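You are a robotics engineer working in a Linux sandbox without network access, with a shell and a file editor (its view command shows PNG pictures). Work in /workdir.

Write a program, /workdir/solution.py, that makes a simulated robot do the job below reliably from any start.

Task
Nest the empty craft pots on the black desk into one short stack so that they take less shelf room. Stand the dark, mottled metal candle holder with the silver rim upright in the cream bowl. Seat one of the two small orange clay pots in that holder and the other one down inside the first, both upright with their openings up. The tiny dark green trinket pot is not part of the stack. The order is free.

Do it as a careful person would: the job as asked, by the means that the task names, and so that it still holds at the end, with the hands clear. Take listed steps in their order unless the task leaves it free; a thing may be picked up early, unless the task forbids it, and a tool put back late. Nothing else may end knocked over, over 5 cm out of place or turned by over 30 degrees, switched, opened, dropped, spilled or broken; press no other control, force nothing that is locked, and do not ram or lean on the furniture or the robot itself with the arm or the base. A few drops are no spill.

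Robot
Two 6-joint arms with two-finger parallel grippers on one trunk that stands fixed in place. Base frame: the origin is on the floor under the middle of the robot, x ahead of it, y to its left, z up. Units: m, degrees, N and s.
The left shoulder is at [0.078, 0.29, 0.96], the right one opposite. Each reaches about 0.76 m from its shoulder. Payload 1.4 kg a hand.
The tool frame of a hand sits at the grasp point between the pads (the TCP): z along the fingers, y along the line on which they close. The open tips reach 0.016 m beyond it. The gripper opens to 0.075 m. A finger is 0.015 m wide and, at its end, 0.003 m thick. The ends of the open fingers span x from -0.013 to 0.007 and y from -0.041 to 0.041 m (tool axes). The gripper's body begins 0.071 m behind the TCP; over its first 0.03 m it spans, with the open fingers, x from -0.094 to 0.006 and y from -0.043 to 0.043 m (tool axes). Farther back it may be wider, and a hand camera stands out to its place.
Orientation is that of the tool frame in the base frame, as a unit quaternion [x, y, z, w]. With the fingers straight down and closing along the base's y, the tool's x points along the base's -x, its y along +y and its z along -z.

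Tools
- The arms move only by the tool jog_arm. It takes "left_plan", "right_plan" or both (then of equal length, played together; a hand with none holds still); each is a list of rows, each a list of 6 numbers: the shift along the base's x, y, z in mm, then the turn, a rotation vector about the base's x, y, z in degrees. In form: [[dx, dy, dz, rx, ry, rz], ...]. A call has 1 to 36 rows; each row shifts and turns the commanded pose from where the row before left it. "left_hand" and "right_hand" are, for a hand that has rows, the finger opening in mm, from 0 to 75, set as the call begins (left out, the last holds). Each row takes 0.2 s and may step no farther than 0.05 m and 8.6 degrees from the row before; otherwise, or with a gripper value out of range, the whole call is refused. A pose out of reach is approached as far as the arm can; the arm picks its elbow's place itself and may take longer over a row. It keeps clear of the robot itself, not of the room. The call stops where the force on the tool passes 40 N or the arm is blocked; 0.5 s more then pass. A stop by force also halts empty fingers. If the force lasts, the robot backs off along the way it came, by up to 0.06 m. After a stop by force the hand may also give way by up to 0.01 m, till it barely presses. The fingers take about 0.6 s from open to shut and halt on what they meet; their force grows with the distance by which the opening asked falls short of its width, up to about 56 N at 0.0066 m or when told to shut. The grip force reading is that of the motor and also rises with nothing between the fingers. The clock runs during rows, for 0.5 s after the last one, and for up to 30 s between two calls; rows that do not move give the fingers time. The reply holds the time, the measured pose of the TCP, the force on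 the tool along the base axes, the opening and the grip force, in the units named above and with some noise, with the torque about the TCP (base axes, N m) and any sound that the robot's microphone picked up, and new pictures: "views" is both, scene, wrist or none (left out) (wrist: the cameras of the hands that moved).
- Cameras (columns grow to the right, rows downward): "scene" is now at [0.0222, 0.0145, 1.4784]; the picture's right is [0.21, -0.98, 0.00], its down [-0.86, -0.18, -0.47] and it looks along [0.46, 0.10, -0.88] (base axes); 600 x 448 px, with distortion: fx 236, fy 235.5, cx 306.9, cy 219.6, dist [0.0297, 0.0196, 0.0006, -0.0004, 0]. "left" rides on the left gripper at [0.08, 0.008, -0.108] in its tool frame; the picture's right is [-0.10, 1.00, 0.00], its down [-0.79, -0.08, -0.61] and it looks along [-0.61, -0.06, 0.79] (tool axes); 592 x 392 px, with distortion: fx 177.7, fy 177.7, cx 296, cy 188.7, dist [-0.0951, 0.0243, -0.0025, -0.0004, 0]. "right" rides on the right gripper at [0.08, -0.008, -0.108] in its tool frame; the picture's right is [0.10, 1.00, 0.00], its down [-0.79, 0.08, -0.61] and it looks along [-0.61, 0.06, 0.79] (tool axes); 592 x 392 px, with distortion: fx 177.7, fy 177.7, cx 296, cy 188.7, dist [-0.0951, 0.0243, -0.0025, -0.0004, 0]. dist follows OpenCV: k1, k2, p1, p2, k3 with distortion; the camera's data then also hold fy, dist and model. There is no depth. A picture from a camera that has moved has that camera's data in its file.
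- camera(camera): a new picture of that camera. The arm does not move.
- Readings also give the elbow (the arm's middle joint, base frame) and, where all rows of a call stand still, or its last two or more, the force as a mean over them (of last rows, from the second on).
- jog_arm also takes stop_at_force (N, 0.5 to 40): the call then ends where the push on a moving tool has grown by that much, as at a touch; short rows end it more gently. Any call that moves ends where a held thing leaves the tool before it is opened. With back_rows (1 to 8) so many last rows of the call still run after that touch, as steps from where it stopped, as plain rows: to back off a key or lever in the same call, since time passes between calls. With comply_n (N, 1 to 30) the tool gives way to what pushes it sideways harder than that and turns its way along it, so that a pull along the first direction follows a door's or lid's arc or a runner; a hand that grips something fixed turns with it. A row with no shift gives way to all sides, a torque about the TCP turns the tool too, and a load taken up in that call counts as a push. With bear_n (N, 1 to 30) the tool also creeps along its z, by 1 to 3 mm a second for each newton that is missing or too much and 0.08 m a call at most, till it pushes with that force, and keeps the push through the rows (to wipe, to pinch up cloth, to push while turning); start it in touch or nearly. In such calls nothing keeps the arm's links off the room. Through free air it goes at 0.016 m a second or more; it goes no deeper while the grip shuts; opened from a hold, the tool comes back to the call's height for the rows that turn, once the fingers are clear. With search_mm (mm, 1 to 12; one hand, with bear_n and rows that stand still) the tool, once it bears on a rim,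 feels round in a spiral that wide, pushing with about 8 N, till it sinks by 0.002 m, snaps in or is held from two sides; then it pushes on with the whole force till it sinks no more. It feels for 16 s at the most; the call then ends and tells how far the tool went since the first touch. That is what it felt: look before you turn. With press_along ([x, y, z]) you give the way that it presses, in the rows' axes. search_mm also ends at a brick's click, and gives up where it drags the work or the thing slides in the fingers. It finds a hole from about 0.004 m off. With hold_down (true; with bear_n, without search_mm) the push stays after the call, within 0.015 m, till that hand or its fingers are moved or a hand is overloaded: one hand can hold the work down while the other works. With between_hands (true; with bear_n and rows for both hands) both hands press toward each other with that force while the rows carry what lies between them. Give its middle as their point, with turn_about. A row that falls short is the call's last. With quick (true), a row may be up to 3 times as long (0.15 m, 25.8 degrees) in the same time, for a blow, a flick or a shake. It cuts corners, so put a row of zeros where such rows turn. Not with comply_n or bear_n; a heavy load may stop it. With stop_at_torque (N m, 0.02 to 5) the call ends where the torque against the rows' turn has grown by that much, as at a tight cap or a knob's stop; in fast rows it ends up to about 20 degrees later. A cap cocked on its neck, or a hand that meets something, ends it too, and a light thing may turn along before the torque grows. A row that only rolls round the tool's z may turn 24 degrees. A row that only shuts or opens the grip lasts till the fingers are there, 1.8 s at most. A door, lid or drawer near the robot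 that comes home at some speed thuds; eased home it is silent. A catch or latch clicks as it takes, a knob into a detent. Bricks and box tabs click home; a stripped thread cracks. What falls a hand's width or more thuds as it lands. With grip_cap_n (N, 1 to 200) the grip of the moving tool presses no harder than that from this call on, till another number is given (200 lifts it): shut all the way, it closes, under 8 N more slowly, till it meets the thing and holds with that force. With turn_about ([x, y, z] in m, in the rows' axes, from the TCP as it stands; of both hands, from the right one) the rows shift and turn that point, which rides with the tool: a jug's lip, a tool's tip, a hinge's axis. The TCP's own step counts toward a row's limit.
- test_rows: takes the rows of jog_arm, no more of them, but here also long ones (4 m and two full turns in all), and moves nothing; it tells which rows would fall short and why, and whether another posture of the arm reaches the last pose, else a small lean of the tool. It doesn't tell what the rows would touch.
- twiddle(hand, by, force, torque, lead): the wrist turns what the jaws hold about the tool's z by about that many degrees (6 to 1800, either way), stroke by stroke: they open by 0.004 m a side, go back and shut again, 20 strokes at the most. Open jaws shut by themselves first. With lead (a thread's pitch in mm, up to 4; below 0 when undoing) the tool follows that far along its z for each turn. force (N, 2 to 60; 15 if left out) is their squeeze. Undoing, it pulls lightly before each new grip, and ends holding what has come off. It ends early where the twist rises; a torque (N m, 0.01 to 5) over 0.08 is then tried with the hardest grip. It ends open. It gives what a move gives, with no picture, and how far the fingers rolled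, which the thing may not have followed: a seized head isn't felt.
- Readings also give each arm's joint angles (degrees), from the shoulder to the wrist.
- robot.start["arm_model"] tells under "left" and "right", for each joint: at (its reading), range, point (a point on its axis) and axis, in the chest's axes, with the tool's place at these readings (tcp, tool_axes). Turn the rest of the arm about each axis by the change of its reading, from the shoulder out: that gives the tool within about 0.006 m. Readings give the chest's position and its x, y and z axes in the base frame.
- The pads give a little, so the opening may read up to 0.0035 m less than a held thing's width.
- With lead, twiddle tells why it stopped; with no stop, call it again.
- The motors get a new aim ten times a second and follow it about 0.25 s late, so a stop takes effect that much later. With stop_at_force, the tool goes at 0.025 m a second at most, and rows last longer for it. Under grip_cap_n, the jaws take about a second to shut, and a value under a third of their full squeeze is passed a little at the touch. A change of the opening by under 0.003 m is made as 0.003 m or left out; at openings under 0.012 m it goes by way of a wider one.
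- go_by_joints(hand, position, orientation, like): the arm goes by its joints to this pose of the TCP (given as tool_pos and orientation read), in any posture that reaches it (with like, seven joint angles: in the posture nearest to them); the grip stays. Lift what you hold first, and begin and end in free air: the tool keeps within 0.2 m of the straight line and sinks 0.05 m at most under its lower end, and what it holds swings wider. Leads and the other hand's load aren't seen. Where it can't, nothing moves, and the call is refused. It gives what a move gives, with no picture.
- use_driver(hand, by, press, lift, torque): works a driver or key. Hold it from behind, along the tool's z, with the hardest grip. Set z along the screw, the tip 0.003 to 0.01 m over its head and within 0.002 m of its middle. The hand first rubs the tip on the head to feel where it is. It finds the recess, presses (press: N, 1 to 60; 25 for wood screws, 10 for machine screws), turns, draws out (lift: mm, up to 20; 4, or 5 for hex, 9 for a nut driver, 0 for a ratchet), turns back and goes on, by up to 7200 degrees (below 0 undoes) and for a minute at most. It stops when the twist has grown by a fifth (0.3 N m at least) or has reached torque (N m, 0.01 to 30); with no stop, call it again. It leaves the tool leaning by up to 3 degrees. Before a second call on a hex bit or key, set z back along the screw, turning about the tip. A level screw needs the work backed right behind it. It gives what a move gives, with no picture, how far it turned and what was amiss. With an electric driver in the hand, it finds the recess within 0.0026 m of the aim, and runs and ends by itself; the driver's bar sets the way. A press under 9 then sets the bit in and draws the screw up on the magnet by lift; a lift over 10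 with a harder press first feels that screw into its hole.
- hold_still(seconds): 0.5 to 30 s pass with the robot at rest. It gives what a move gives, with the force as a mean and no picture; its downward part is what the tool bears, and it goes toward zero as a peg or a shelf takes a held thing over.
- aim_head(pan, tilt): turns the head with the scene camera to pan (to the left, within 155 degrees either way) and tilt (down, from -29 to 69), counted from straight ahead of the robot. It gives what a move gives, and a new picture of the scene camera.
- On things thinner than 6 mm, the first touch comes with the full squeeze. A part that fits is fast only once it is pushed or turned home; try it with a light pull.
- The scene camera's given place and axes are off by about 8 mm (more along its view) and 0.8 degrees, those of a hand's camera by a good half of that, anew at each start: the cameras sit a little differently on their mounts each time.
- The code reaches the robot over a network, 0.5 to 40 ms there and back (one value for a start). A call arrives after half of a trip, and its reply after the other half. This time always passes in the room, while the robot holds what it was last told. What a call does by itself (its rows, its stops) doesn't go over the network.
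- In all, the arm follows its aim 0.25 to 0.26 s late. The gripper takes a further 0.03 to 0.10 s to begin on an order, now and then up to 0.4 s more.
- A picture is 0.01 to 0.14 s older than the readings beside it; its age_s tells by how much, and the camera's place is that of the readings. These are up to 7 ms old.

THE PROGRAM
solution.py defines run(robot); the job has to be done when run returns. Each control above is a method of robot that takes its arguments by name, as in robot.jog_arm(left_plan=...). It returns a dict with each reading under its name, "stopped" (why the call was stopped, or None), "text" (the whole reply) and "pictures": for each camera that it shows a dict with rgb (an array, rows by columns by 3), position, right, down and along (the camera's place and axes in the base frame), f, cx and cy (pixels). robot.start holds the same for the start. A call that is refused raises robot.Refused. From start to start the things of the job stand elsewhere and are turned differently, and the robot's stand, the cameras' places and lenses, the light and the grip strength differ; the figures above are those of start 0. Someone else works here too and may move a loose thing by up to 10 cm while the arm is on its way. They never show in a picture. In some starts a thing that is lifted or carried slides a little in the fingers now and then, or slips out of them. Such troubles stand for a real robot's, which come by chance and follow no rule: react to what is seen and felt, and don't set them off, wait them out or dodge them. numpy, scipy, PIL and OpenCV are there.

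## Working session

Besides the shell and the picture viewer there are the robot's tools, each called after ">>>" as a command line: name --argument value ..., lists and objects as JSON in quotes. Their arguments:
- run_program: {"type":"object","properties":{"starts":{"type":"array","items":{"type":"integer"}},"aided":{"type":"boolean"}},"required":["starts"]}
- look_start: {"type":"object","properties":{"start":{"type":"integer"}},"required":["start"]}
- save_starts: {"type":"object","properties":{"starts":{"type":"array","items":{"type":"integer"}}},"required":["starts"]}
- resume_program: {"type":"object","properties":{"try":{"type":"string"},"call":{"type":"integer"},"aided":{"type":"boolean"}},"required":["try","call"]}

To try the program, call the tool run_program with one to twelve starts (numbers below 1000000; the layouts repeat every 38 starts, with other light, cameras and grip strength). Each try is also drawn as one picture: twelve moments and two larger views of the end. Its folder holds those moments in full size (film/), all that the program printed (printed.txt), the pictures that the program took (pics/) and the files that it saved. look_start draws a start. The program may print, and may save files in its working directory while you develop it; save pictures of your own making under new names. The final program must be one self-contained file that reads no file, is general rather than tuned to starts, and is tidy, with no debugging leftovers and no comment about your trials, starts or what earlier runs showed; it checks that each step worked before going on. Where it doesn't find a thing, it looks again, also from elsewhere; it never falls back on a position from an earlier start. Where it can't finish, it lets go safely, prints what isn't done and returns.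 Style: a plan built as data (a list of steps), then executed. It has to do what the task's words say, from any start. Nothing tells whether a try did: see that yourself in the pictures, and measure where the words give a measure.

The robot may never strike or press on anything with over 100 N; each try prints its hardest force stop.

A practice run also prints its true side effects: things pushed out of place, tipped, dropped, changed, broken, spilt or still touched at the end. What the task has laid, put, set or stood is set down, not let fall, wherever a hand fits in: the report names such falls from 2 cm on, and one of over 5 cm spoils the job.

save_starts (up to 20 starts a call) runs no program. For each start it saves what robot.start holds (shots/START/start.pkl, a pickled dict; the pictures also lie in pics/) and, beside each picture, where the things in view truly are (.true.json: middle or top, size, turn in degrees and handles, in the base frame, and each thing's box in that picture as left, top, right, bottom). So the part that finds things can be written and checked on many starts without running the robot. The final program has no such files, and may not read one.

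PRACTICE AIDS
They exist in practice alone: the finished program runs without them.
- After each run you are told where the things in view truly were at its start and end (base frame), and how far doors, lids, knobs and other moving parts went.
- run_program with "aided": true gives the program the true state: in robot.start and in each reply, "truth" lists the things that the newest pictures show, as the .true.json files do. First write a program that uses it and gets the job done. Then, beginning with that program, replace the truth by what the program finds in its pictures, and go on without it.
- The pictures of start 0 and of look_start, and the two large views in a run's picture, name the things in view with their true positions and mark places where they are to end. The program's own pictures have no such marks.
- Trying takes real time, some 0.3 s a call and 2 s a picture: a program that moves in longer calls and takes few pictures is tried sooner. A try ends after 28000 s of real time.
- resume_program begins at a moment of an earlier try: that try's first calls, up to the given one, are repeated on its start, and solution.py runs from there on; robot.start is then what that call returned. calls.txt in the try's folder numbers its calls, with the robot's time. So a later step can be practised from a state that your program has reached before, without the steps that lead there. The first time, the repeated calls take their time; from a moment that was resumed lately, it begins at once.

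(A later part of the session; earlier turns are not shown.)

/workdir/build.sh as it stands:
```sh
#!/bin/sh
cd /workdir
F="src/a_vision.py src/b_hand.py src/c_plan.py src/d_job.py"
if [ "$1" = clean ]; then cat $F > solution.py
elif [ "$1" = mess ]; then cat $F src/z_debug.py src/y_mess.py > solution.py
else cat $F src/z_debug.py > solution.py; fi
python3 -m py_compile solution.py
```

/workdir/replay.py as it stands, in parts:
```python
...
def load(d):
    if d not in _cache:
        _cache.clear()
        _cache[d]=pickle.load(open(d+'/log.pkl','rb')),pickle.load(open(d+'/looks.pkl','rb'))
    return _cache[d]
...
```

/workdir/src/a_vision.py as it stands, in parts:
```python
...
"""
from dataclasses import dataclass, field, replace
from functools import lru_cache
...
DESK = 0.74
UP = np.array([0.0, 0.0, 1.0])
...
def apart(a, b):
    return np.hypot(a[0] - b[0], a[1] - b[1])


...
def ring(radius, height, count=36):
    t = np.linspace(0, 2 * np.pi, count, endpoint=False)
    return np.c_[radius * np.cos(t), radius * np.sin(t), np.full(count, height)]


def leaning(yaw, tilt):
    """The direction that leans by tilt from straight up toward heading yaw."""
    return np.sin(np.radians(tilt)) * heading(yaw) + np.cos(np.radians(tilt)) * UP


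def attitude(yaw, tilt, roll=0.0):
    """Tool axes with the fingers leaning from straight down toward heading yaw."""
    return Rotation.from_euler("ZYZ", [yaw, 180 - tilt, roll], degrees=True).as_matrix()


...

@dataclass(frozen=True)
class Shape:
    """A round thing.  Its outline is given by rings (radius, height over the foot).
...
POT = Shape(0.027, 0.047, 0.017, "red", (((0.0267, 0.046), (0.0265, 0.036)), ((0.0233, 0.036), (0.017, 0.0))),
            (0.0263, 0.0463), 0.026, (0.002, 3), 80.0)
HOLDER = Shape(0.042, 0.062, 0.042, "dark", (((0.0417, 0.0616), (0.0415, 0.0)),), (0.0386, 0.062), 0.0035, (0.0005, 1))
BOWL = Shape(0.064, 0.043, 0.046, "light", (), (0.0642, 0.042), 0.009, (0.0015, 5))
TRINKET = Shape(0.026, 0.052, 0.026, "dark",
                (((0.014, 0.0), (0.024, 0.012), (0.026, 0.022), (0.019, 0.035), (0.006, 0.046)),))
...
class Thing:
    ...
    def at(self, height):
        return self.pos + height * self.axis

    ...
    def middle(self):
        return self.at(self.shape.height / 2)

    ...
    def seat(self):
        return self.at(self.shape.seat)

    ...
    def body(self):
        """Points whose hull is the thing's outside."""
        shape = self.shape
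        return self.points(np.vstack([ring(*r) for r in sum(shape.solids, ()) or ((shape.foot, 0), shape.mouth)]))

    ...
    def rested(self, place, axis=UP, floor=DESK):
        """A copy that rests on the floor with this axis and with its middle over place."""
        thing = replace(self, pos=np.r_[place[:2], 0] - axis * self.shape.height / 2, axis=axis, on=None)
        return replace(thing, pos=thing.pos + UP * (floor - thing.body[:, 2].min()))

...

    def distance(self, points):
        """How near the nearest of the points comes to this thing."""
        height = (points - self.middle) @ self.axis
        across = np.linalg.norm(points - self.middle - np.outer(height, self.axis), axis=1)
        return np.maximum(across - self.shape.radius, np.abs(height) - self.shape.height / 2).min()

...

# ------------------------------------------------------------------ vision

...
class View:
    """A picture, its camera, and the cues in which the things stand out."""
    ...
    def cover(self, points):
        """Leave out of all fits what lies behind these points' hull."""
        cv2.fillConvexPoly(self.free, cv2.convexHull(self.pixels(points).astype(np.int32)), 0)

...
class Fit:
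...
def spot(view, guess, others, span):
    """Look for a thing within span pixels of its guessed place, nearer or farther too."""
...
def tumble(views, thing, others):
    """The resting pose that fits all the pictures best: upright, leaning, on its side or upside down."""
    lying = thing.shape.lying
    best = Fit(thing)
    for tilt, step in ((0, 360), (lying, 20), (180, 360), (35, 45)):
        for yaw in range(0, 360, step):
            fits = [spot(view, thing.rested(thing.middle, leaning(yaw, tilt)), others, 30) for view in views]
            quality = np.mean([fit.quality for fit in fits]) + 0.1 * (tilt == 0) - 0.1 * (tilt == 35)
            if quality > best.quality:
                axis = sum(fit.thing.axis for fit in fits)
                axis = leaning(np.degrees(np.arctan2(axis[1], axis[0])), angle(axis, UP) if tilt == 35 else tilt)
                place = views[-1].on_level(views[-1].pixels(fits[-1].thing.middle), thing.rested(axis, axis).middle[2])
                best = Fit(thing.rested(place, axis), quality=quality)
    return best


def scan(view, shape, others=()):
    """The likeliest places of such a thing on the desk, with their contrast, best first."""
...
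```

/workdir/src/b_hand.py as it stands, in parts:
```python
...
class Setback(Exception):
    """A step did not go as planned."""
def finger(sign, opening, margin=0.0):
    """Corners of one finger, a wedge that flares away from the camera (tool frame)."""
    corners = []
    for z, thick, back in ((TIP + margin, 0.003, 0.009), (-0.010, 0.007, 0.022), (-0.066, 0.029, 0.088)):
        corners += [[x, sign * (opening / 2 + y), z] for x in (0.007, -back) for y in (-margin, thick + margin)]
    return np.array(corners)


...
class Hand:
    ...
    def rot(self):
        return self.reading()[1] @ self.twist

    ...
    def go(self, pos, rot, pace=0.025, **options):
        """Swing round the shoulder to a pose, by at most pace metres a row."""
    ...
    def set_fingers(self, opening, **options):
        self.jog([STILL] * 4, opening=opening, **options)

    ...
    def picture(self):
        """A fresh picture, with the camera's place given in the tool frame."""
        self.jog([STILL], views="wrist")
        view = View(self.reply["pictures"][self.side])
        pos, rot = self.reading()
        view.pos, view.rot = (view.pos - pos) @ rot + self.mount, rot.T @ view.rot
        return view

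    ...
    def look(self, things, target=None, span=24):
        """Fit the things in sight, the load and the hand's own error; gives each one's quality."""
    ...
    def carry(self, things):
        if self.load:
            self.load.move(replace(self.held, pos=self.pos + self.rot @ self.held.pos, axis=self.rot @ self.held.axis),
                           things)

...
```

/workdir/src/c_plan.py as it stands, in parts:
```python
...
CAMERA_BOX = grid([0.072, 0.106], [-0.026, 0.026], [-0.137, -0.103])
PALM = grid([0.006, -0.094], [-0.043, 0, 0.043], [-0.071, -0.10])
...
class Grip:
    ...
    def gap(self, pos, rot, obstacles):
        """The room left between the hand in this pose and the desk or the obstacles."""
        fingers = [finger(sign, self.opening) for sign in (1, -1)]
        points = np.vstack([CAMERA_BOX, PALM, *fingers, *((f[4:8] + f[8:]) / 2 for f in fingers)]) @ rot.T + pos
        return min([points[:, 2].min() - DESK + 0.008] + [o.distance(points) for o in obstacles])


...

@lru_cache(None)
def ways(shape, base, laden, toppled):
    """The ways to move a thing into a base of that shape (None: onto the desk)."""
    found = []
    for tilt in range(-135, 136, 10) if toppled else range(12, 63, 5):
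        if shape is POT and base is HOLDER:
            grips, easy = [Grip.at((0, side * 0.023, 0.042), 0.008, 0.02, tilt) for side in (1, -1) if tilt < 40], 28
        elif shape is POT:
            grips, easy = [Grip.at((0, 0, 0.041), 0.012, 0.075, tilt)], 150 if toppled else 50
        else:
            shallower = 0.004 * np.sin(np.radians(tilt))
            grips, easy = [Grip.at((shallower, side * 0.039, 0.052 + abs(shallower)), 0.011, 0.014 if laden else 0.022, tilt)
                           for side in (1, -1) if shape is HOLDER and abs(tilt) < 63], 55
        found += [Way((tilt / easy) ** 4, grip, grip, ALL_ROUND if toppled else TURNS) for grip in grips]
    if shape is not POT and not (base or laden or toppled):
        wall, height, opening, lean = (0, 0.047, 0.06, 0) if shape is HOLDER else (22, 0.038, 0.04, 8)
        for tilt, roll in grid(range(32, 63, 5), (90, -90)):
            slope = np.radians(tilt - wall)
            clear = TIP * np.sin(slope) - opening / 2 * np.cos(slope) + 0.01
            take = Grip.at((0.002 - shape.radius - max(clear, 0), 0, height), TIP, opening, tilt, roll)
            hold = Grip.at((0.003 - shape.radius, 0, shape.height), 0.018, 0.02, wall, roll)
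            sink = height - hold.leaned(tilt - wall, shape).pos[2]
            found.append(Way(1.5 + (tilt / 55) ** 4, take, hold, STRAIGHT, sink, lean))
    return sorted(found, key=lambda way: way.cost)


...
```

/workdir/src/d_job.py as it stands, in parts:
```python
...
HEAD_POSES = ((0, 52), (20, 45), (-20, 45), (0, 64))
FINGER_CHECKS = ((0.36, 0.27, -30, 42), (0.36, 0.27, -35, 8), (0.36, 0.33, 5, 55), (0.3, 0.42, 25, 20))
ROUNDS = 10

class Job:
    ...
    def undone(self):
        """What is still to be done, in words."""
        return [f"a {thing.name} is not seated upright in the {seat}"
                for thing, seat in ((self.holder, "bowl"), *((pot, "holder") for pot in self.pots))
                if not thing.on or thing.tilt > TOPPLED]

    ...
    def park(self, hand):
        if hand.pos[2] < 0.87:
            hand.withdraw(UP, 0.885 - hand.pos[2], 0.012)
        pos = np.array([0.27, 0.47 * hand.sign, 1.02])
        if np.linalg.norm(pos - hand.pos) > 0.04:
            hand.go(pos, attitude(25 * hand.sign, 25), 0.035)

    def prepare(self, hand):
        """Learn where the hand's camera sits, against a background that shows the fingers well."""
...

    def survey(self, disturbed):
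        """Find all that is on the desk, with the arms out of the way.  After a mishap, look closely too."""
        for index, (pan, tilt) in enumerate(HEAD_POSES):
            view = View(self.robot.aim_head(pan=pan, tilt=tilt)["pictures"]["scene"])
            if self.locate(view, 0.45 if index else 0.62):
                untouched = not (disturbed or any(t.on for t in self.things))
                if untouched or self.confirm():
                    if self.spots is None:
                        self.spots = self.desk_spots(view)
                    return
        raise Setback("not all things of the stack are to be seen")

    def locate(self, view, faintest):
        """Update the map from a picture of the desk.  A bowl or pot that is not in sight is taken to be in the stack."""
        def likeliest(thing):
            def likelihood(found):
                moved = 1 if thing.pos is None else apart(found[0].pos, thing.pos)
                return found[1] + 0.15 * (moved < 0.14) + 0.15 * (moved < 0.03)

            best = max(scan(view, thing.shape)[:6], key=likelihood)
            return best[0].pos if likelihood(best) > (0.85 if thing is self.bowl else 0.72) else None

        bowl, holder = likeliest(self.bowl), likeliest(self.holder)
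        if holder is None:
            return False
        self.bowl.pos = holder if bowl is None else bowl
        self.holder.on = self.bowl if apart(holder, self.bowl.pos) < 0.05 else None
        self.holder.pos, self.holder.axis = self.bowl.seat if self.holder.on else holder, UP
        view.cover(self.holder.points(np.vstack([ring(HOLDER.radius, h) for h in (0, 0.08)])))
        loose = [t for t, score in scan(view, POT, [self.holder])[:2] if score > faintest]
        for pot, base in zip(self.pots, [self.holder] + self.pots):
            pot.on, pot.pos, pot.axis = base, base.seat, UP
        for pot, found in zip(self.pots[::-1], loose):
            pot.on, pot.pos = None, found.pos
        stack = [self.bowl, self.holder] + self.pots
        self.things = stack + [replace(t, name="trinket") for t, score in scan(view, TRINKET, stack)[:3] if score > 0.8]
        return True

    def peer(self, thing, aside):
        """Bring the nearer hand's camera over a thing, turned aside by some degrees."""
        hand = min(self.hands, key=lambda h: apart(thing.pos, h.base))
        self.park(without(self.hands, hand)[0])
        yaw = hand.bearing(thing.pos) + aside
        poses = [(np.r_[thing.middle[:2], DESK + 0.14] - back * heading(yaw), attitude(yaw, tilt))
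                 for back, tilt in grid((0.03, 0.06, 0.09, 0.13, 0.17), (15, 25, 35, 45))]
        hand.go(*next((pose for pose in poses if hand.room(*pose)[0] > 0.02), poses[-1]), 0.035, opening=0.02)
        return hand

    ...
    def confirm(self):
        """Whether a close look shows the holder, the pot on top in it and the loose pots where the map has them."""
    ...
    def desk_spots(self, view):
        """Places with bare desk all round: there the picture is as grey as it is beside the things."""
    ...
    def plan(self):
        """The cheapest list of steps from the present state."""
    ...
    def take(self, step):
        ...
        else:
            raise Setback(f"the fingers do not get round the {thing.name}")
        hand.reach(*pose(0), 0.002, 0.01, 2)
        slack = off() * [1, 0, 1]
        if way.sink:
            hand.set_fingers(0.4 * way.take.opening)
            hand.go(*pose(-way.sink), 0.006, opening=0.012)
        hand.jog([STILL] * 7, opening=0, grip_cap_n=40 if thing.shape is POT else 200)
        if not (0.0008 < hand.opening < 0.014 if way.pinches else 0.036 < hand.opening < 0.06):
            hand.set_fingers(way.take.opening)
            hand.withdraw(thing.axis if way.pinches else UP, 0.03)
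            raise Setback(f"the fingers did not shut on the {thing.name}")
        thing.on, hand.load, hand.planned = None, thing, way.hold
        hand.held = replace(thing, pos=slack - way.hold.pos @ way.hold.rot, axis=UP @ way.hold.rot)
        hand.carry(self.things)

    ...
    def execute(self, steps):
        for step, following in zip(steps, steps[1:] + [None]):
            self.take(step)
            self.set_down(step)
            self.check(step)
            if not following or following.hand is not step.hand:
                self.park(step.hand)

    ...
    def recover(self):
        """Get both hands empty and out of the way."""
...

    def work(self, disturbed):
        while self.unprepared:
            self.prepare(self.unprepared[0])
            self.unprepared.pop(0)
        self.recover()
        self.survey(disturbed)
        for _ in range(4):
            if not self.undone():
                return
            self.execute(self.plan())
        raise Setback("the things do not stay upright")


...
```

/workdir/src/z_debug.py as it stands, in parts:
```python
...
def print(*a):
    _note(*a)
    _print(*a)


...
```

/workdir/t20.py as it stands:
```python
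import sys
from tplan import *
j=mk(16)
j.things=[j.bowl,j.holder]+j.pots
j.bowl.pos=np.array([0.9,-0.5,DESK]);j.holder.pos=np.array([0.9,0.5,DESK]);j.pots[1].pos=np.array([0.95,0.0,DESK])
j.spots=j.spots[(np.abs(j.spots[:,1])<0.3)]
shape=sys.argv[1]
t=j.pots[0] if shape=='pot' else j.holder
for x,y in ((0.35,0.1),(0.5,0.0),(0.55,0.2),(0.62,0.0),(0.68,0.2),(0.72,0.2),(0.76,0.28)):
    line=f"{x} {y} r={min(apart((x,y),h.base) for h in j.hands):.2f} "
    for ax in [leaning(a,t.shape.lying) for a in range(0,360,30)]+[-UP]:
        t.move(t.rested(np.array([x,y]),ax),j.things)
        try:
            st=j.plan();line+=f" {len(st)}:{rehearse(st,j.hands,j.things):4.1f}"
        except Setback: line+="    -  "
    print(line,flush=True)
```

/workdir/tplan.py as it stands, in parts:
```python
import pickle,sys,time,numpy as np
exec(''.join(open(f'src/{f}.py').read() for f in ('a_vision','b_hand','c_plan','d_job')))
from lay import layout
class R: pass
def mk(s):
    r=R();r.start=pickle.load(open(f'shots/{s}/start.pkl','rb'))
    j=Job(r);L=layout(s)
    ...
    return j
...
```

```bash
cd /workdir && python3 - <<'E'
p='/workdir/src/d_job.py';s=open(p).read()
a=s.index("    def survey(self");b=s.index("    def peer(self")
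s=s[:a]+'''    def survey(self, disturbed):
        """Find all that is on the desk, with the arms out of the way.  After a mishap, look closely too."""
        for pan, tilt in HEAD_POSES:
            view = View(self.robot.aim_head(pan=pan, tilt=tilt)["pictures"]["scene"])
            if self.locate(view):
                if self.spots is None:
                    self.spots = self.desk_spots(view)
                untouched = not (disturbed or any(t.on for t in self.things))
                if untouched or self.confirm() or any(self.search(hand) and self.confirm() for hand in self.hands):
                    return
        raise Setback("not all things of the stack are to be seen")

    def locate(self, view):
        """Map the desk from the head's picture.  A bowl or pot that is not in sight is taken to be in the stack."""
        def likeliest(thing, faintest):
            def likelihood(found):
                moved = 1 if thing.pos is None else apart(found[0].pos, thing.pos)
                return found[1] + 0.15 * (moved < 0.14) + 0.15 * (moved < 0.03)

            best = max(scan(view, thing.shape)[:6], key=likelihood)
            return best[0].pos if likelihood(best) > faintest else None

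        bowl, holder = likeliest(self.bowl, 0.87), likeliest(self.holder, 0.72)
        if holder is None:
            return False
        self.bowl.pos = holder if bowl is None else bowl
        self.holder.on = self.bowl if apart(holder, self.bowl.pos) < 0.05 else None
        self.holder.pos, self.holder.axis = self.bowl.seat if self.holder.on else holder, UP
        for pot, base in zip(self.pots, [self.holder] + self.pots):
            pot.on, pot.pos, pot.axis = base, base.seat, UP
        self.find_pot(view, 0.62)
        self.find_pot(view, 0.62)
        stack = [self.bowl, self.holder] + self.pots
        self.things = stack + [replace(t, name="trinket") for t, score in scan(view, TRINKET, stack)[:3] if score > 0.8]
        return True

    def find_pot(self, view, faintest):
        """Whether the picture shows one more loose pot; it then replaces one that was thought to be in the holder."""
        view.cover(self.holder.points(np.vstack([ring(HOLDER.radius, h) for h in (0, 0.08)])))
        found, score = scan(view, POT, [self.holder] + self.pots)[0]
        missing = [pot for pot in self.pots if pot.on]
        if missing and score > faintest:
            missing[-1].on, missing[-1].pos, missing[-1].axis = None, found.pos, UP
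        return bool(missing) and score > faintest

    def search(self, hand):
        """Look over the desk with a hand's camera for a pot that is hidden from the head."""
        hand.go(np.array([0.46, 0.22 * hand.sign, 1.02]), attitude(-25 * hand.sign, 25), 0.035, opening=0.02)
        hand.look(self.things, None, 36)
        self.park(hand)
        return self.find_pot(hand.view, 0.4)

'''+s[b:]
a=s.index("    def work(self")
s=s[:a]+'''    def let_go(self):
        """Lower what is still held until it rests, open the fingers and draw the arms back."""
        with suppress(Setback):
            self.recover()
        for hand in self.hands:
            if hand.holds:
                hand.carry(self.things)
                with suppress(Setback):
                    hand.go(hand.pos - UP * (hand.load.body[:, 2].min() - DESK), hand.rot, 0.006, stop_at_force=20)
            with suppress(Setback):
                hand.set_fingers(hand.opening + 0.01)
                self.park(hand)

    def work(self, disturbed):
        while self.unprepared:
            self.prepare(self.unprepared[0])
            self.unprepared.pop(0)
        self.recover()
        self.survey(disturbed)
        for _ in range(4):
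            self.execute(self.plan())
            if not self.undone():
                return
        raise Setback("the things do not stay upright")


def run(robot):
    job = Job(robot)
    for round_ in range(ROUNDS):
        try:
            job.work(disturbed=round_ > 0)
            print("Done: both pots are nested in the holder, and the holder stands in the bowl.")
            return
        except (Setback, robot.Refused, ValueError) as setback:
            print("Setback:", setback)
    job.let_go()
    print("Not done:", "; ".join(job.undone()) or "the stack could not be seen to be in order")
'''
s=s.replace("0.036 < hand.opening < 0.06","0.03 < hand.opening < 0.06").replace("ROUNDS = 10","ROUNDS = 8")
open(p,'w').write(s)

p='/workdir/src/a_vision.py';s=open(p).read()
s=s.replace("from dataclasses","from contextlib import suppress\nfrom dataclasses")
a=s.index("    def distance(self");b=s.index("# ------------------------------------------------------------------ vision")
s=s[:a]+'''    def cylindrical(self, points):
        """Each point's height along the axis, and how far outside the wall it lies."""
        shape, offsets = self.shape, points - self.pos
        height = offsets @ self.axis
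        wall = shape.foot + (shape.radius - shape.foot) * np.clip(1.3 * height / shape.height, 0, 1)
        return height, np.linalg.norm(offsets - height[..., None] * self.axis, axis=-1) - wall

    def distance(self, points):
        """How near the nearest of the points comes to this thing.  Only the bowl has room for a hand inside."""
        height, outside = self.cylindrical(points)
        if self.shape is BOWL:
            outside = np.minimum(np.abs(outside) - 0.002, np.maximum(outside, height - self.shape.seat))
        return np.max([outside, height - self.shape.height, -height], 0).min()

    def hides(self, points, eye):
        """Which of the points this thing's wall or floor hides from the eye."""
        rays = points[:, None] + np.linspace(0.004, 1, 120)[:, None] * (eye - points)[:, None]
        height, outside = self.cylindrical(rays)
        level = (height > 0) & (height < self.shape.height + 0.002)
        from_outside = (level & (outside >= 0)).any(1) | (height[:, 0] < 0)
        return (level & (outside < 0)).any(1) & from_outside


'''+s[b:]
s=s.replace('''    lying = thing.shape.lying
    best = Fit(thing)
    for tilt, step in ((0, 360), (lying, 20), (180, 360), (35, 45)):
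        for yaw in range(0, 360, step):
            fits = [spot(view, thing.rested(thing.middle, leaning(yaw, tilt)), others, 30) for view in views]
''','''    floor = max([DESK] + [o.seat[2] for o in others if o.shape is BOWL and apart(o.pos, thing.middle) < 0.05])
    best = Fit(thing)
    for tilt, step in ((0, 360), (thing.shape.lying, 20), (180, 360), (35, 45)):
        for yaw in range(0, 360, step):
            guess = thing.rested(thing.middle, leaning(yaw, tilt), floor)
            fits = [spot(view, guess, others, 30) for view in views]
''')
s=s.replace('''thing.rested(axis, axis).middle[2])
                best = Fit(thing.rested(place, axis), quality=quality)''','''guess.middle[2])
                best = Fit(thing.rested(place, axis, floor), quality=quality)''')
open(p,'w').write(s)

p='/workdir/src/c_plan.py';s=open(p).read()
s=s.replace('''        fingers = [finger(sign, self.opening) for sign in (1, -1)]
        points = np.vstack([CAMERA_BOX, PALM, *fingers, *((f[4:8] + f[8:]) / 2 for f in fingers)]) @ rot.T + pos
''','''        points = hand_body(self.opening) @ rot.T + pos
''')
s=s.replace('''@dataclass(frozen=True)
class Grip:''','''@lru_cache(None)
def hand_body(opening):
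    """Points on the camera, the palm and along the fingers' edges (tool frame)."""
    fingers = [finger(sign, opening) for sign in (1, -1)]
    return np.vstack([CAMERA_BOX, PALM, *(np.linspace(f[:8], f[4:], 5).reshape(-1, 3) for f in fingers)])


@dataclass(frozen=True)
class Grip:''')
s=s.replace('''            grips, easy = [Grip.at((0, 0, 0.041), 0.012, 0.075, tilt)], 150 if toppled else 50
''','''            heights = (0.041, 0.022) if abs(tilt) > 120 else (0.041,)
            grips, easy = [Grip.at((0, 0, height), 0.012, 0.075, tilt) for height in heights], 150 if toppled else 50
''')
s=s.replace("range(-135, 136, 10)","range(-145, 146, 10)")
open(p,'w').write(s)
E
./build.sh; python3 tplan.py 3 7 12 14 33; sed -i 's/for x,y in .*/for x,y in ((0.5,0.0),(0.62,0.0)):/; s/range(0,360,30)/range(0,360,120)/' t20.py; python3 t20.py pot
```

```text
3 13s 12.3 holder>[40  6] r62N; pot>holder r27; pot>pot l37; holder>bowl r57
7 13s 8.2 pot>[50 20] l17; pot>holder r12; pot>pot r52; holder>bowl r52
12 21s 12.8 pot>[38 24] r42; holder>[40  2] r57N; pot>holder l12; pot>pot r42; holder>bowl l57
14 10s 9.6 pot>holder r27; pot>pot l52; holder>bowl l62
33 22s 13.0 pot>holder r12; pot>pot r52; bowl>[72  6] l47N; holder>bowl l62
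0.5 0.0 r=0.53  2: 3.6 1: 2.5 1: 2.3 2: 5.7
0.62 0.0 r=0.64  2: 4.6 1: 2.6 1: 2.4 2: 5.8
```

>>> run_program --starts '[3,12,15,17,18,19,24,25,26,28,29,31]' --aided true

```text
start 3: the program ran to its end; ended at 392 s after 251 calls; force stops 0; side effects: none; picture: runs/012_start3/film.png
truly, at the start (base frame, m): votive holder middle [0.82, -0.186, 0.771], turned -154.0 degrees; sorting bowl middle [0.684, -0.001, 0.762], turned 141.0 degrees; small clay pot middle [0.605, -0.156, 0.763], turned -22.0 degrees; small clay pot middle [0.637, 0.136, 0.763], turned -99.0 degrees
truly, at the end (base frame, m): votive holder middle [0.685, -0.001, 0.78], turned -140.0 degrees; sorting bowl middle [0.684, -0.001, 0.762], turned 141.0 degrees; small clay pot middle [0.686, 0.002, 0.776], turned -13.0 degrees; small clay pot middle [0.685, 0.003, 0.802], turned -149.0 degrees
plan 15s: holder>[44  0] r57N; pot>holder r27; pot>pot l32; holder>bowl l52
  !! call 138 t=213.2 ['left hand out of reach, approached as far as the arm can: row 1 (row 1: the arm is stretched; short by 0.011 m and 1.0 degrees)', 'stopped in row 2 (left hand): the arm was blocked; the commanded pose is now the measured one']
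Setback: stopped in row 2 (left hand): the arm was blocked; the commanded pose is now the measured one
tumble0 6s pot q1.09 tilt 0 yaw 0 [686. 155. 764.] truth ([0.707, 0.141, 0.763], 0)
plan 3s: pot>pot l57; holder>bowl r57
Done: both pots are nested in the holder, and the holder stands in the bowl.
end tilts [('holder', 3), ('g bowl', 0), ('ay pot', 3), ('ay pot', 3)]

start 12: the program ran to its end; ended at 518 s after 173 calls; force stops 0; side effects: none; picture: runs/012_start12/film.png
truly, at the start (base frame, m): votive holder middle [0.803, -0.159, 0.771], turned -71.0 degrees; sorting bowl middle [0.706, 0.075, 0.762], turned 103.0 degrees; small clay pot middle [0.66, -0.126, 0.763], turned 97.0 degrees; small clay pot middle [0.598, -0.011, 0.763], turned -139.0 degrees; trinket pot lid middle [0.613, 0.207, 0.781], turned -45.0 degrees; trinket pot middle [0.613, 0.207, 0.757], turned -45.0 degrees
truly, at the end (base frame, m): votive holder middle [0.881, -0.164, 0.771], turned -103.0 degrees; sorting bowl middle [0.706, 0.075, 0.762], turned 103.0 degrees; small clay pot middle [0.66, -0.126, 0.763], turned 97.0 degrees; small clay pot middle [0.452, -0.073, 0.763], turned -164.0 degrees
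plan 19s: pot>[46 -6] l42; holder>[38  8] r62N; pot>holder r12; pot>pot r47; holder>bowl l57
Setback: the fingers did not shut on the holder
tumble0 6s pot q1.06 tilt 0 yaw 0 [456. -65. 764.] truth ([0.452, -0.073, 0.763], 0)
tumble1 5s pot q1.03 tilt 0 yaw 0 [ 679. -107.  764.] truth ([0.66, -0.126, 0.763], 0)
Setback: no arm can get at everything
tumble2 4s pot q1.05 tilt 0 yaw 0 [456. -71. 764.] truth ([0.452, -0.073, 0.763], 0)
tumble3 6s pot q1.06 tilt 0 yaw 0 [ 711. -102.  764.] truth ([0.66, -0.126, 0.763], 0)
Setback: no arm can get at everything
tumble4 5s pot q1.05 tilt 0 yaw 0 [461. -73. 764.] truth ([0.452, -0.073, 0.763], 0)
tumble5 5s pot q1.06 tilt 0 yaw 0 [ 690. -108.  764.] truth ([0.66, -0.126, 0.763], 0)
Setback: no arm can get at everything
tumble6 5s holder q1.06 tilt 0 yaw 0 [ 910. -135.  771.] truth ([0.881, -0.164, 0.771], 0)
  !! call 123 t=331.1 ['stopped in row 14 (right hand): the arm was blocked; the commanded pose is now the measured one']
Setback: stopped in row 14 (right hand): the arm was blocked; the commanded pose is now the measured one
tumble7 6s pot q1.05 tilt 0 yaw 0 [486. -77. 764.] truth ([0.452, -0.073, 0.763], 0)
tumble8 6s pot q1.09 tilt 0 yaw 0 [ 716. -101.  764.] truth ([0.66, -0.126, 0.763], 0)
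Setback: no arm can get at everything
tumble9 6s pot q1.06 tilt 0 yaw 0 [462. -76. 764.] truth ([0.452, -0.073, 0.763], 0)
tumble10 5s pot q1.06 tilt 0 yaw 0 [ 692. -108.  764.] truth ([0.66, -0.126, 0.763], 0)
Setback: no arm can get at everything
tumble11 5s holder q1.08 tilt 0 yaw 0 [ 907. -145.  771.] truth ([0.881, -0.164, 0.771], 0)
tumble12 5s pot q1.07 tilt 0 yaw 0 [463. -61. 764.] truth ([0.452, -0.073, 0.763], 0)
tumble13 6s pot q1.03 tilt 0 yaw 0 [ 676. -108.  764.] truth ([0.66, -0.126, 0.763], 0)
Setback: no arm can get at everything
Not done: a holder is not seated upright in the bowl; a pot is not seated upright in the holder; a pot is not seated upright in the holder
end tilts [('holder', 0), ('g bowl', 0), ('ay pot', 0), ('ay pot', 0)]

start 15: the program ran to its end; ended at 240 s after 167 calls; force stops 0; side effects: none; picture: runs/012_start15/film.png
truly, at the start (base frame, m): votive holder middle [0.692, 0.089, 0.771], turned -171.0 degrees; sorting bowl middle [0.674, 0.265, 0.762], turned -134.0 degrees; small clay pot middle [0.501, 0.029, 0.763], turned 89.0 degrees; small clay pot middle [0.421, 0.367, 0.763], turned -80.0 degrees; trinket pot lid middle [0.454, 0.437, 0.781], turned -45.0 degrees; trinket pot middle [0.454, 0.437, 0.757], turned -45.0 degrees
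truly, at the end (base frame, m): votive holder middle [0.674, 0.266, 0.78], turned -161.0 degrees; sorting bowl middle [0.674, 0.266, 0.762], turned -134.0 degrees; small clay pot middle [0.672, 0.262, 0.802], turned 125.0 degrees; small clay pot middle [0.673, 0.263, 0.776], turned -102.0 degrees; trinket pot lid middle [0.454, 0.437, 0.781], turned -45.0 degrees; trinket pot middle [0.454, 0.437, 0.757], turned -45.0 degrees
plan 6s: holder>[38  6] l52; pot>holder l12; pot>pot l17; holder>bowl l37
Done: both pots are nested in the holder, and the holder stands in the bowl.
end tilts [('holder', 2), ('g bowl', 0), ('ay pot', 2), ('ay pot', 2)]

start 17: the program ran to its end; ended at 245 s after 132 calls; force stops 0; side effects: none; picture: runs/012_start17/film.png
truly, at the start (base frame, m): votive holder middle [0.589, -0.184, 0.771], turned 143.0 degrees; sorting bowl middle [0.544, -0.005, 0.762], turned 119.0 degrees; small clay pot middle [0.358, 0.07, 0.763], turned -3.0 degrees; small clay pot middle [0.498, 0.304, 0.763], turned -177.0 degrees
truly, at the end (base frame, m): votive holder middle [0.594, -0.188, 0.771], turned 139.0 degrees; sorting bowl middle [0.544, -0.005, 0.762], turned 119.0 degrees; small clay pot middle [0.604, -0.187, 0.794], turned -45.0 degrees; small clay pot middle [0.603, -0.188, 0.767], turned 123.0 degrees
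tumble0 7s holder q0.76 tilt 0 yaw 0 [ 582. -185.  780.] truth ([0.589, -0.184, 0.771], 0)
tumble1 6s pot q1.07 tilt 0 yaw 0 [493. 302. 764.] truth ([0.498, 0.304, 0.763], 0)
tumble2 7s pot q1.08 tilt 0 yaw 0 [357.  70. 764.] truth ([0.358, 0.07, 0.763], 0)
plan 4s: pot>[ 38 -24] l42; pot>holder r22; pot>pot r27
Done: both pots are nested in the holder, and the holder stands in the bowl.
end tilts [('holder', 0), ('g bowl', 0), ('ay pot', 2), ('ay pot', 0)]

start 18: the program ran to its end; ended at 754 s after 362 calls; force stops 0; side effects: none; picture: runs/012_start18/film.png
truly, at the start (base frame, m): votive holder middle [0.78, -0.193, 0.771], turned -55.0 degrees; sorting bowl middle [0.676, 0.144, 0.762], turned 44.0 degrees; small clay pot middle [0.605, -0.068, 0.763], turned -28.0 degrees; small clay pot middle [0.528, 0.008, 0.763], turned 67.0 degrees; trinket pot lid middle [0.571, 0.25, 0.781], turned -45.0 degrees; trinket pot middle [0.571, 0.25, 0.757], turned -45.0 degrees
truly, at the end (base frame, m): votive holder middle [0.677, 0.145, 0.78], turned 19.0 degrees; sorting bowl middle [0.676, 0.144, 0.762], turned 44.0 degrees; small clay pot middle [0.682, 0.142, 0.803], turned 12.0 degrees; small clay pot middle [0.683, 0.142, 0.776], turned 114.0 degrees
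plan 16s: holder>[38  2] r52N; pot>holder r27; pot>pot r37; holder>bowl l47
Setback: the pot is not seen in its place
Setback: not all things of the stack are to be seen
Setback: not all things of the stack are to be seen
Setback: not all things of the stack are to be seen
tumble0 5s pot q1.07 tilt 0 yaw 0 [631. -73. 764.] truth ([0.605, -0.068, 0.763], 0)
plan 3s: pot>pot r37; holder>bowl l42
Done: both pots are nested in the holder, and the holder stands in the bowl.
end tilts [('holder', 3), ('g bowl', 0), ('ay pot', 3), ('ay pot', 3)]

start 19: the program ran to its end; ended at 381 s after 215 calls; force stops 0; side effects: none; picture: runs/012_start19/film.png
truly, at the start (base frame, m): votive holder middle [0.806, -0.137, 0.771], turned 166.0 degrees; sorting bowl middle [0.743, 0.19, 0.762], turned 172.0 degrees; small clay pot middle [0.582, -0.067, 0.763], turned 158.0 degrees; small clay pot middle [0.547, 0.057, 0.763], turned 115.0 degrees; trinket pot lid middle [0.569, 0.356, 0.781], turned -45.0 degrees; trinket pot middle [0.569, 0.356, 0.757], turned -45.0 degrees
truly, at the end (base frame, m): votive holder middle [0.744, 0.191, 0.78], turned -110.0 degrees; sorting bowl middle [0.743, 0.19, 0.762], turned 172.0 degrees; small clay pot middle [0.744, 0.184, 0.776], turned -137.0 degrees; small clay pot middle [0.743, 0.184, 0.802], turned 152.0 degrees; trinket pot lid middle [0.569, 0.356, 0.781], turned -45.0 degrees; trinket pot middle [0.569, 0.356, 0.757], turned -45.0 degrees
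plan 21s: holder>[38  0] r62N; pot>holder l22; pot>pot r37; holder>bowl l57
Setback: the pot is not where it was
tumble0 6s pot q1.05 tilt 0 yaw 0 [590. -52. 764.] truth ([0.582, -0.067, 0.763], 0)
tumble1 6s pot q1.06 tilt 0 yaw 0 [639.  31. 764.] truth ([0.631, 0.015, 0.763], 0)
plan 7s: pot>holder r27; pot>pot l47; holder>bowl l62
Done: both pots are nested in the holder, and the holder stands in the bowl.
end tilts [('holder', 4), ('g bowl', 0), ('ay pot', 4), ('ay pot', 2)]

start 24: the program ran to its end; ended at 262 s after 169 calls; force stops 0; side effects: none; picture: runs/012_start24/film.png
truly, at the start (base frame, m): votive holder middle [0.612, -0.03, 0.771], turned -96.0 degrees; sorting bowl middle [0.669, 0.139, 0.762], turned 36.0 degrees; small clay pot middle [0.616, -0.181, 0.763], turned -55.0 degrees; small clay pot middle [0.5, 0.094, 0.763], turned -30.0 degrees; trinket pot lid middle [0.477, 0.265, 0.781], turned -45.0 degrees; trinket pot middle [0.477, 0.265, 0.757], turned -45.0 degrees
truly, at the end (base frame, m): votive holder middle [0.67, 0.139, 0.78], turned -28.0 degrees; sorting bowl middle [0.669, 0.139, 0.762], turned 36.0 degrees; small clay pot middle [0.67, 0.135, 0.802], turned 20.0 degrees; small clay pot middle [0.672, 0.135, 0.776], turned 8.0 degrees; trinket pot lid middle [0.477, 0.265, 0.781], turned -45.0 degrees; trinket pot middle [0.477, 0.265, 0.757], turned -45.0 degrees
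plan 5s: holder>[40  6] r42; pot>holder l17; pot>pot r32; holder>bowl l47
Done: both pots are nested in the holder, and the holder stands in the bowl.
end tilts [('holder', 2), ('g bowl', 0), ('ay pot', 4), ('ay pot', 2)]

start 25: the program ran to its end; ended at 328 s after 199 calls; force stops 0; side effects: none; picture: runs/012_start25/film.png
truly, at the start (base frame, m): votive holder middle [0.678, -0.226, 0.771], turned 102.0 degrees; sorting bowl middle [0.634, 0.084, 0.762], turned -59.0 degrees; small clay pot middle [0.494, -0.236, 0.763], turned 116.0 degrees; small clay pot middle [0.426, -0.037, 0.763], turned -146.0 degrees; trinket pot lid middle [0.564, 0.185, 0.781], turned -45.0 degrees; trinket pot middle [0.564, 0.185, 0.757], turned -45.0 degrees
truly, at the end (base frame, m): votive holder middle [0.636, 0.084, 0.78], turned 150.0 degrees; sorting bowl middle [0.635, 0.085, 0.762], turned -61.0 degrees; small clay pot middle [0.639, 0.093, 0.802], turned 170.0 degrees; small clay pot middle [0.64, 0.092, 0.776], turned -125.0 degrees
plan 5s: holder>[38  8] r42; pot>holder r12; pot>pot r17; holder>bowl l42
Setback: the pot is not where it was
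tumble0 6s pot q1.09 tilt 0 yaw 0 [400. -85. 764.] truth ([0.401, -0.091, 0.763], 0)
tumble1 6s pot q1.06 tilt 0 yaw 0 [ 491. -234.  764.] truth ([0.494, -0.236, 0.763], 0)
plan 3s: pot>holder r17; pot>pot r17; holder>bowl l37
Done: both pots are nested in the holder, and the holder stands in the bowl.
end tilts [('holder', 5), ('g bowl', 0), ('ay pot', 4), ('ay pot', 5)]

start 26: the program ran to its end; ended at 284 s after 190 calls; force stops 0; side effects: none; picture: runs/012_start26/film.png
truly, at the start (base frame, m): votive holder middle [0.57, -0.249, 0.771], turned 60.0 degrees; sorting bowl middle [0.607, 0.17, 0.762], turned -116.0 degrees; small clay pot middle [0.56, -0.078, 0.763], turned -175.0 degrees; small clay pot middle [0.414, 0.203, 0.763], turned 49.0 degrees
truly, at the end (base frame, m): votive holder middle [0.607, 0.171, 0.78], turned 146.0 degrees; sorting bowl middle [0.607, 0.17, 0.762], turned -116.0 degrees; small clay pot middle [0.605, 0.173, 0.802], turned -122.0 degrees; small clay pot middle [0.606, 0.175, 0.776], turned 58.0 degrees
plan 6s: holder>[38  0] r27; pot>holder l12; pot>pot r32; holder>bowl l32
Done: both pots are nested in the holder, and the holder stands in the bowl.
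end tilts [('holder', 2), ('g bowl', 0), ('ay pot', 7), ('ay pot', 2)]

start 28: the program ran to its end; ended at 217 s after 156 calls; force stops 0; side effects: none; picture: runs/012_start28/film.png
truly, at the start (base frame, m): votive holder middle [0.571, -0.137, 0.771], turned 141.0 degrees; sorting bowl middle [0.654, 0.053, 0.762], turned -96.0 degrees; small clay pot middle [0.407, -0.095, 0.763], turned 111.0 degrees; small clay pot middle [0.465, 0.157, 0.763], turned 127.0 degrees; trinket pot lid middle [0.454, 0.296, 0.781], turned -45.0 degrees; trinket pot middle [0.454, 0.296, 0.757], turned -45.0 degrees
truly, at the end (base frame, m): votive holder middle [0.655, 0.053, 0.78], turned 133.0 degrees; sorting bowl middle [0.654, 0.053, 0.762], turned -96.0 degrees; small clay pot middle [0.646, 0.056, 0.776], turned 81.0 degrees; small clay pot middle [0.646, 0.057, 0.802], turned 90.0 degrees; trinket pot lid middle [0.454, 0.296, 0.781], turned -45.0 degrees; trinket pot middle [0.454, 0.296, 0.757], turned -45.0 degrees
plan 4s: pot>holder r22; pot>pot r42; holder>bowl r57
Done: both pots are nested in the holder, and the holder stands in the bowl.
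end tilts [('holder', 2), ('g bowl', 0), ('ay pot', 2), ('ay pot', 3)]

start 29: the program ran to its end; ended at 321 s after 204 calls; force stops 0; side effects: none; picture: runs/012_start29/film.png
truly, at the start (base frame, m): votive holder middle [0.63, -0.183, 0.771], turned 9.0 degrees; sorting bowl middle [0.698, 0.033, 0.762], turned -151.0 degrees; small clay pot middle [0.543, -0.041, 0.763], turned 126.0 degrees; small clay pot middle [0.502, 0.117, 0.763], turned -39.0 degrees; trinket pot lid middle [0.676, 0.25, 0.781], turned -90.0 degrees
truly, at the end (base frame, m): votive holder middle [0.699, 0.034, 0.78], turned 69.0 degrees; sorting bowl middle [0.698, 0.033, 0.762], turned -151.0 degrees; small clay pot middle [0.695, 0.028, 0.802], turned -175.0 degrees; small clay pot middle [0.697, 0.031, 0.776], turned 14.0 degrees
plan 11s: holder>[38  0] r37; pot>holder l12; pot>pot r27; holder>bowl l57
Setback: the pot is not seen in its place
tumble0 6s pot q1.10 tilt 0 yaw 0 [540. -44. 764.] truth ([0.543, -0.041, 0.763], 0)
plan 2s: pot>pot r27; holder>bowl l57
Done: both pots are nested in the holder, and the holder stands in the bowl.
end tilts [('holder', 4), ('g bowl', 0), ('ay pot', 6), ('ay pot', 4)]

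start 31: the program crashed; ended at 336 s after 206 calls; force stops 0; side effects: none; picture: runs/012_start31/film.png
truly, at the start (base frame, m): votive holder middle [0.667, -0.193, 0.771], turned -131.0 degrees; sorting bowl middle [0.699, 0.005, 0.762], turned 18.0 degrees; small clay pot middle [0.52, 0.019, 0.763], turned -30.0 degrees; small clay pot middle [0.466, 0.207, 0.763], turned 146.0 degrees; trinket pot lid middle [0.512, 0.3, 0.781], turned -45.0 degrees; trinket pot middle [0.512, 0.3, 0.757], turned -45.0 degrees
truly, at the end (base frame, m): votive holder middle [0.701, 0.005, 0.78], turned -81.0 degrees; sorting bowl middle [0.701, 0.005, 0.762], turned 17.0 degrees; small clay pot middle [0.7, 0.001, 0.802], turned -22.0 degrees; small clay pot middle [0.701, 0.0, 0.776], turned 159.0 degrees; trinket pot lid middle [0.512, 0.3, 0.781], turned -45.0 degrees; trinket pot middle [0.512, 0.3, 0.757], turned -45.0 degrees
plan 8s: holder>[38  0] r37; pot>holder l12; pot>pot l22; holder>bowl r57
Setback: the holder is not where it was
tumble0 6s pot q1.06 tilt 0 yaw 0 [504.  22. 764.] truth ([0.52, 0.019, 0.763], 0)
tumble1 6s pot q1.06 tilt 0 yaw 0 [456. 214. 764.] truth ([0.466, 0.207, 0.763], 0)
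plan 10s: holder>[38  0] r32; pot>holder l12; pot>pot l22; holder>bowl l57
Done: both pots are nested in the holder, and the holder stands in the bowl.
Traceback (most recent call last):
  File "solution.py", line 1437, in run
    print("end tilts", [(t["name"][-6:], t["tilt"]) for t in x.get("truth", []) if "trinket" not in t["name"]])
                                         ~^^^^^^^^
KeyError: 'tilt'
```

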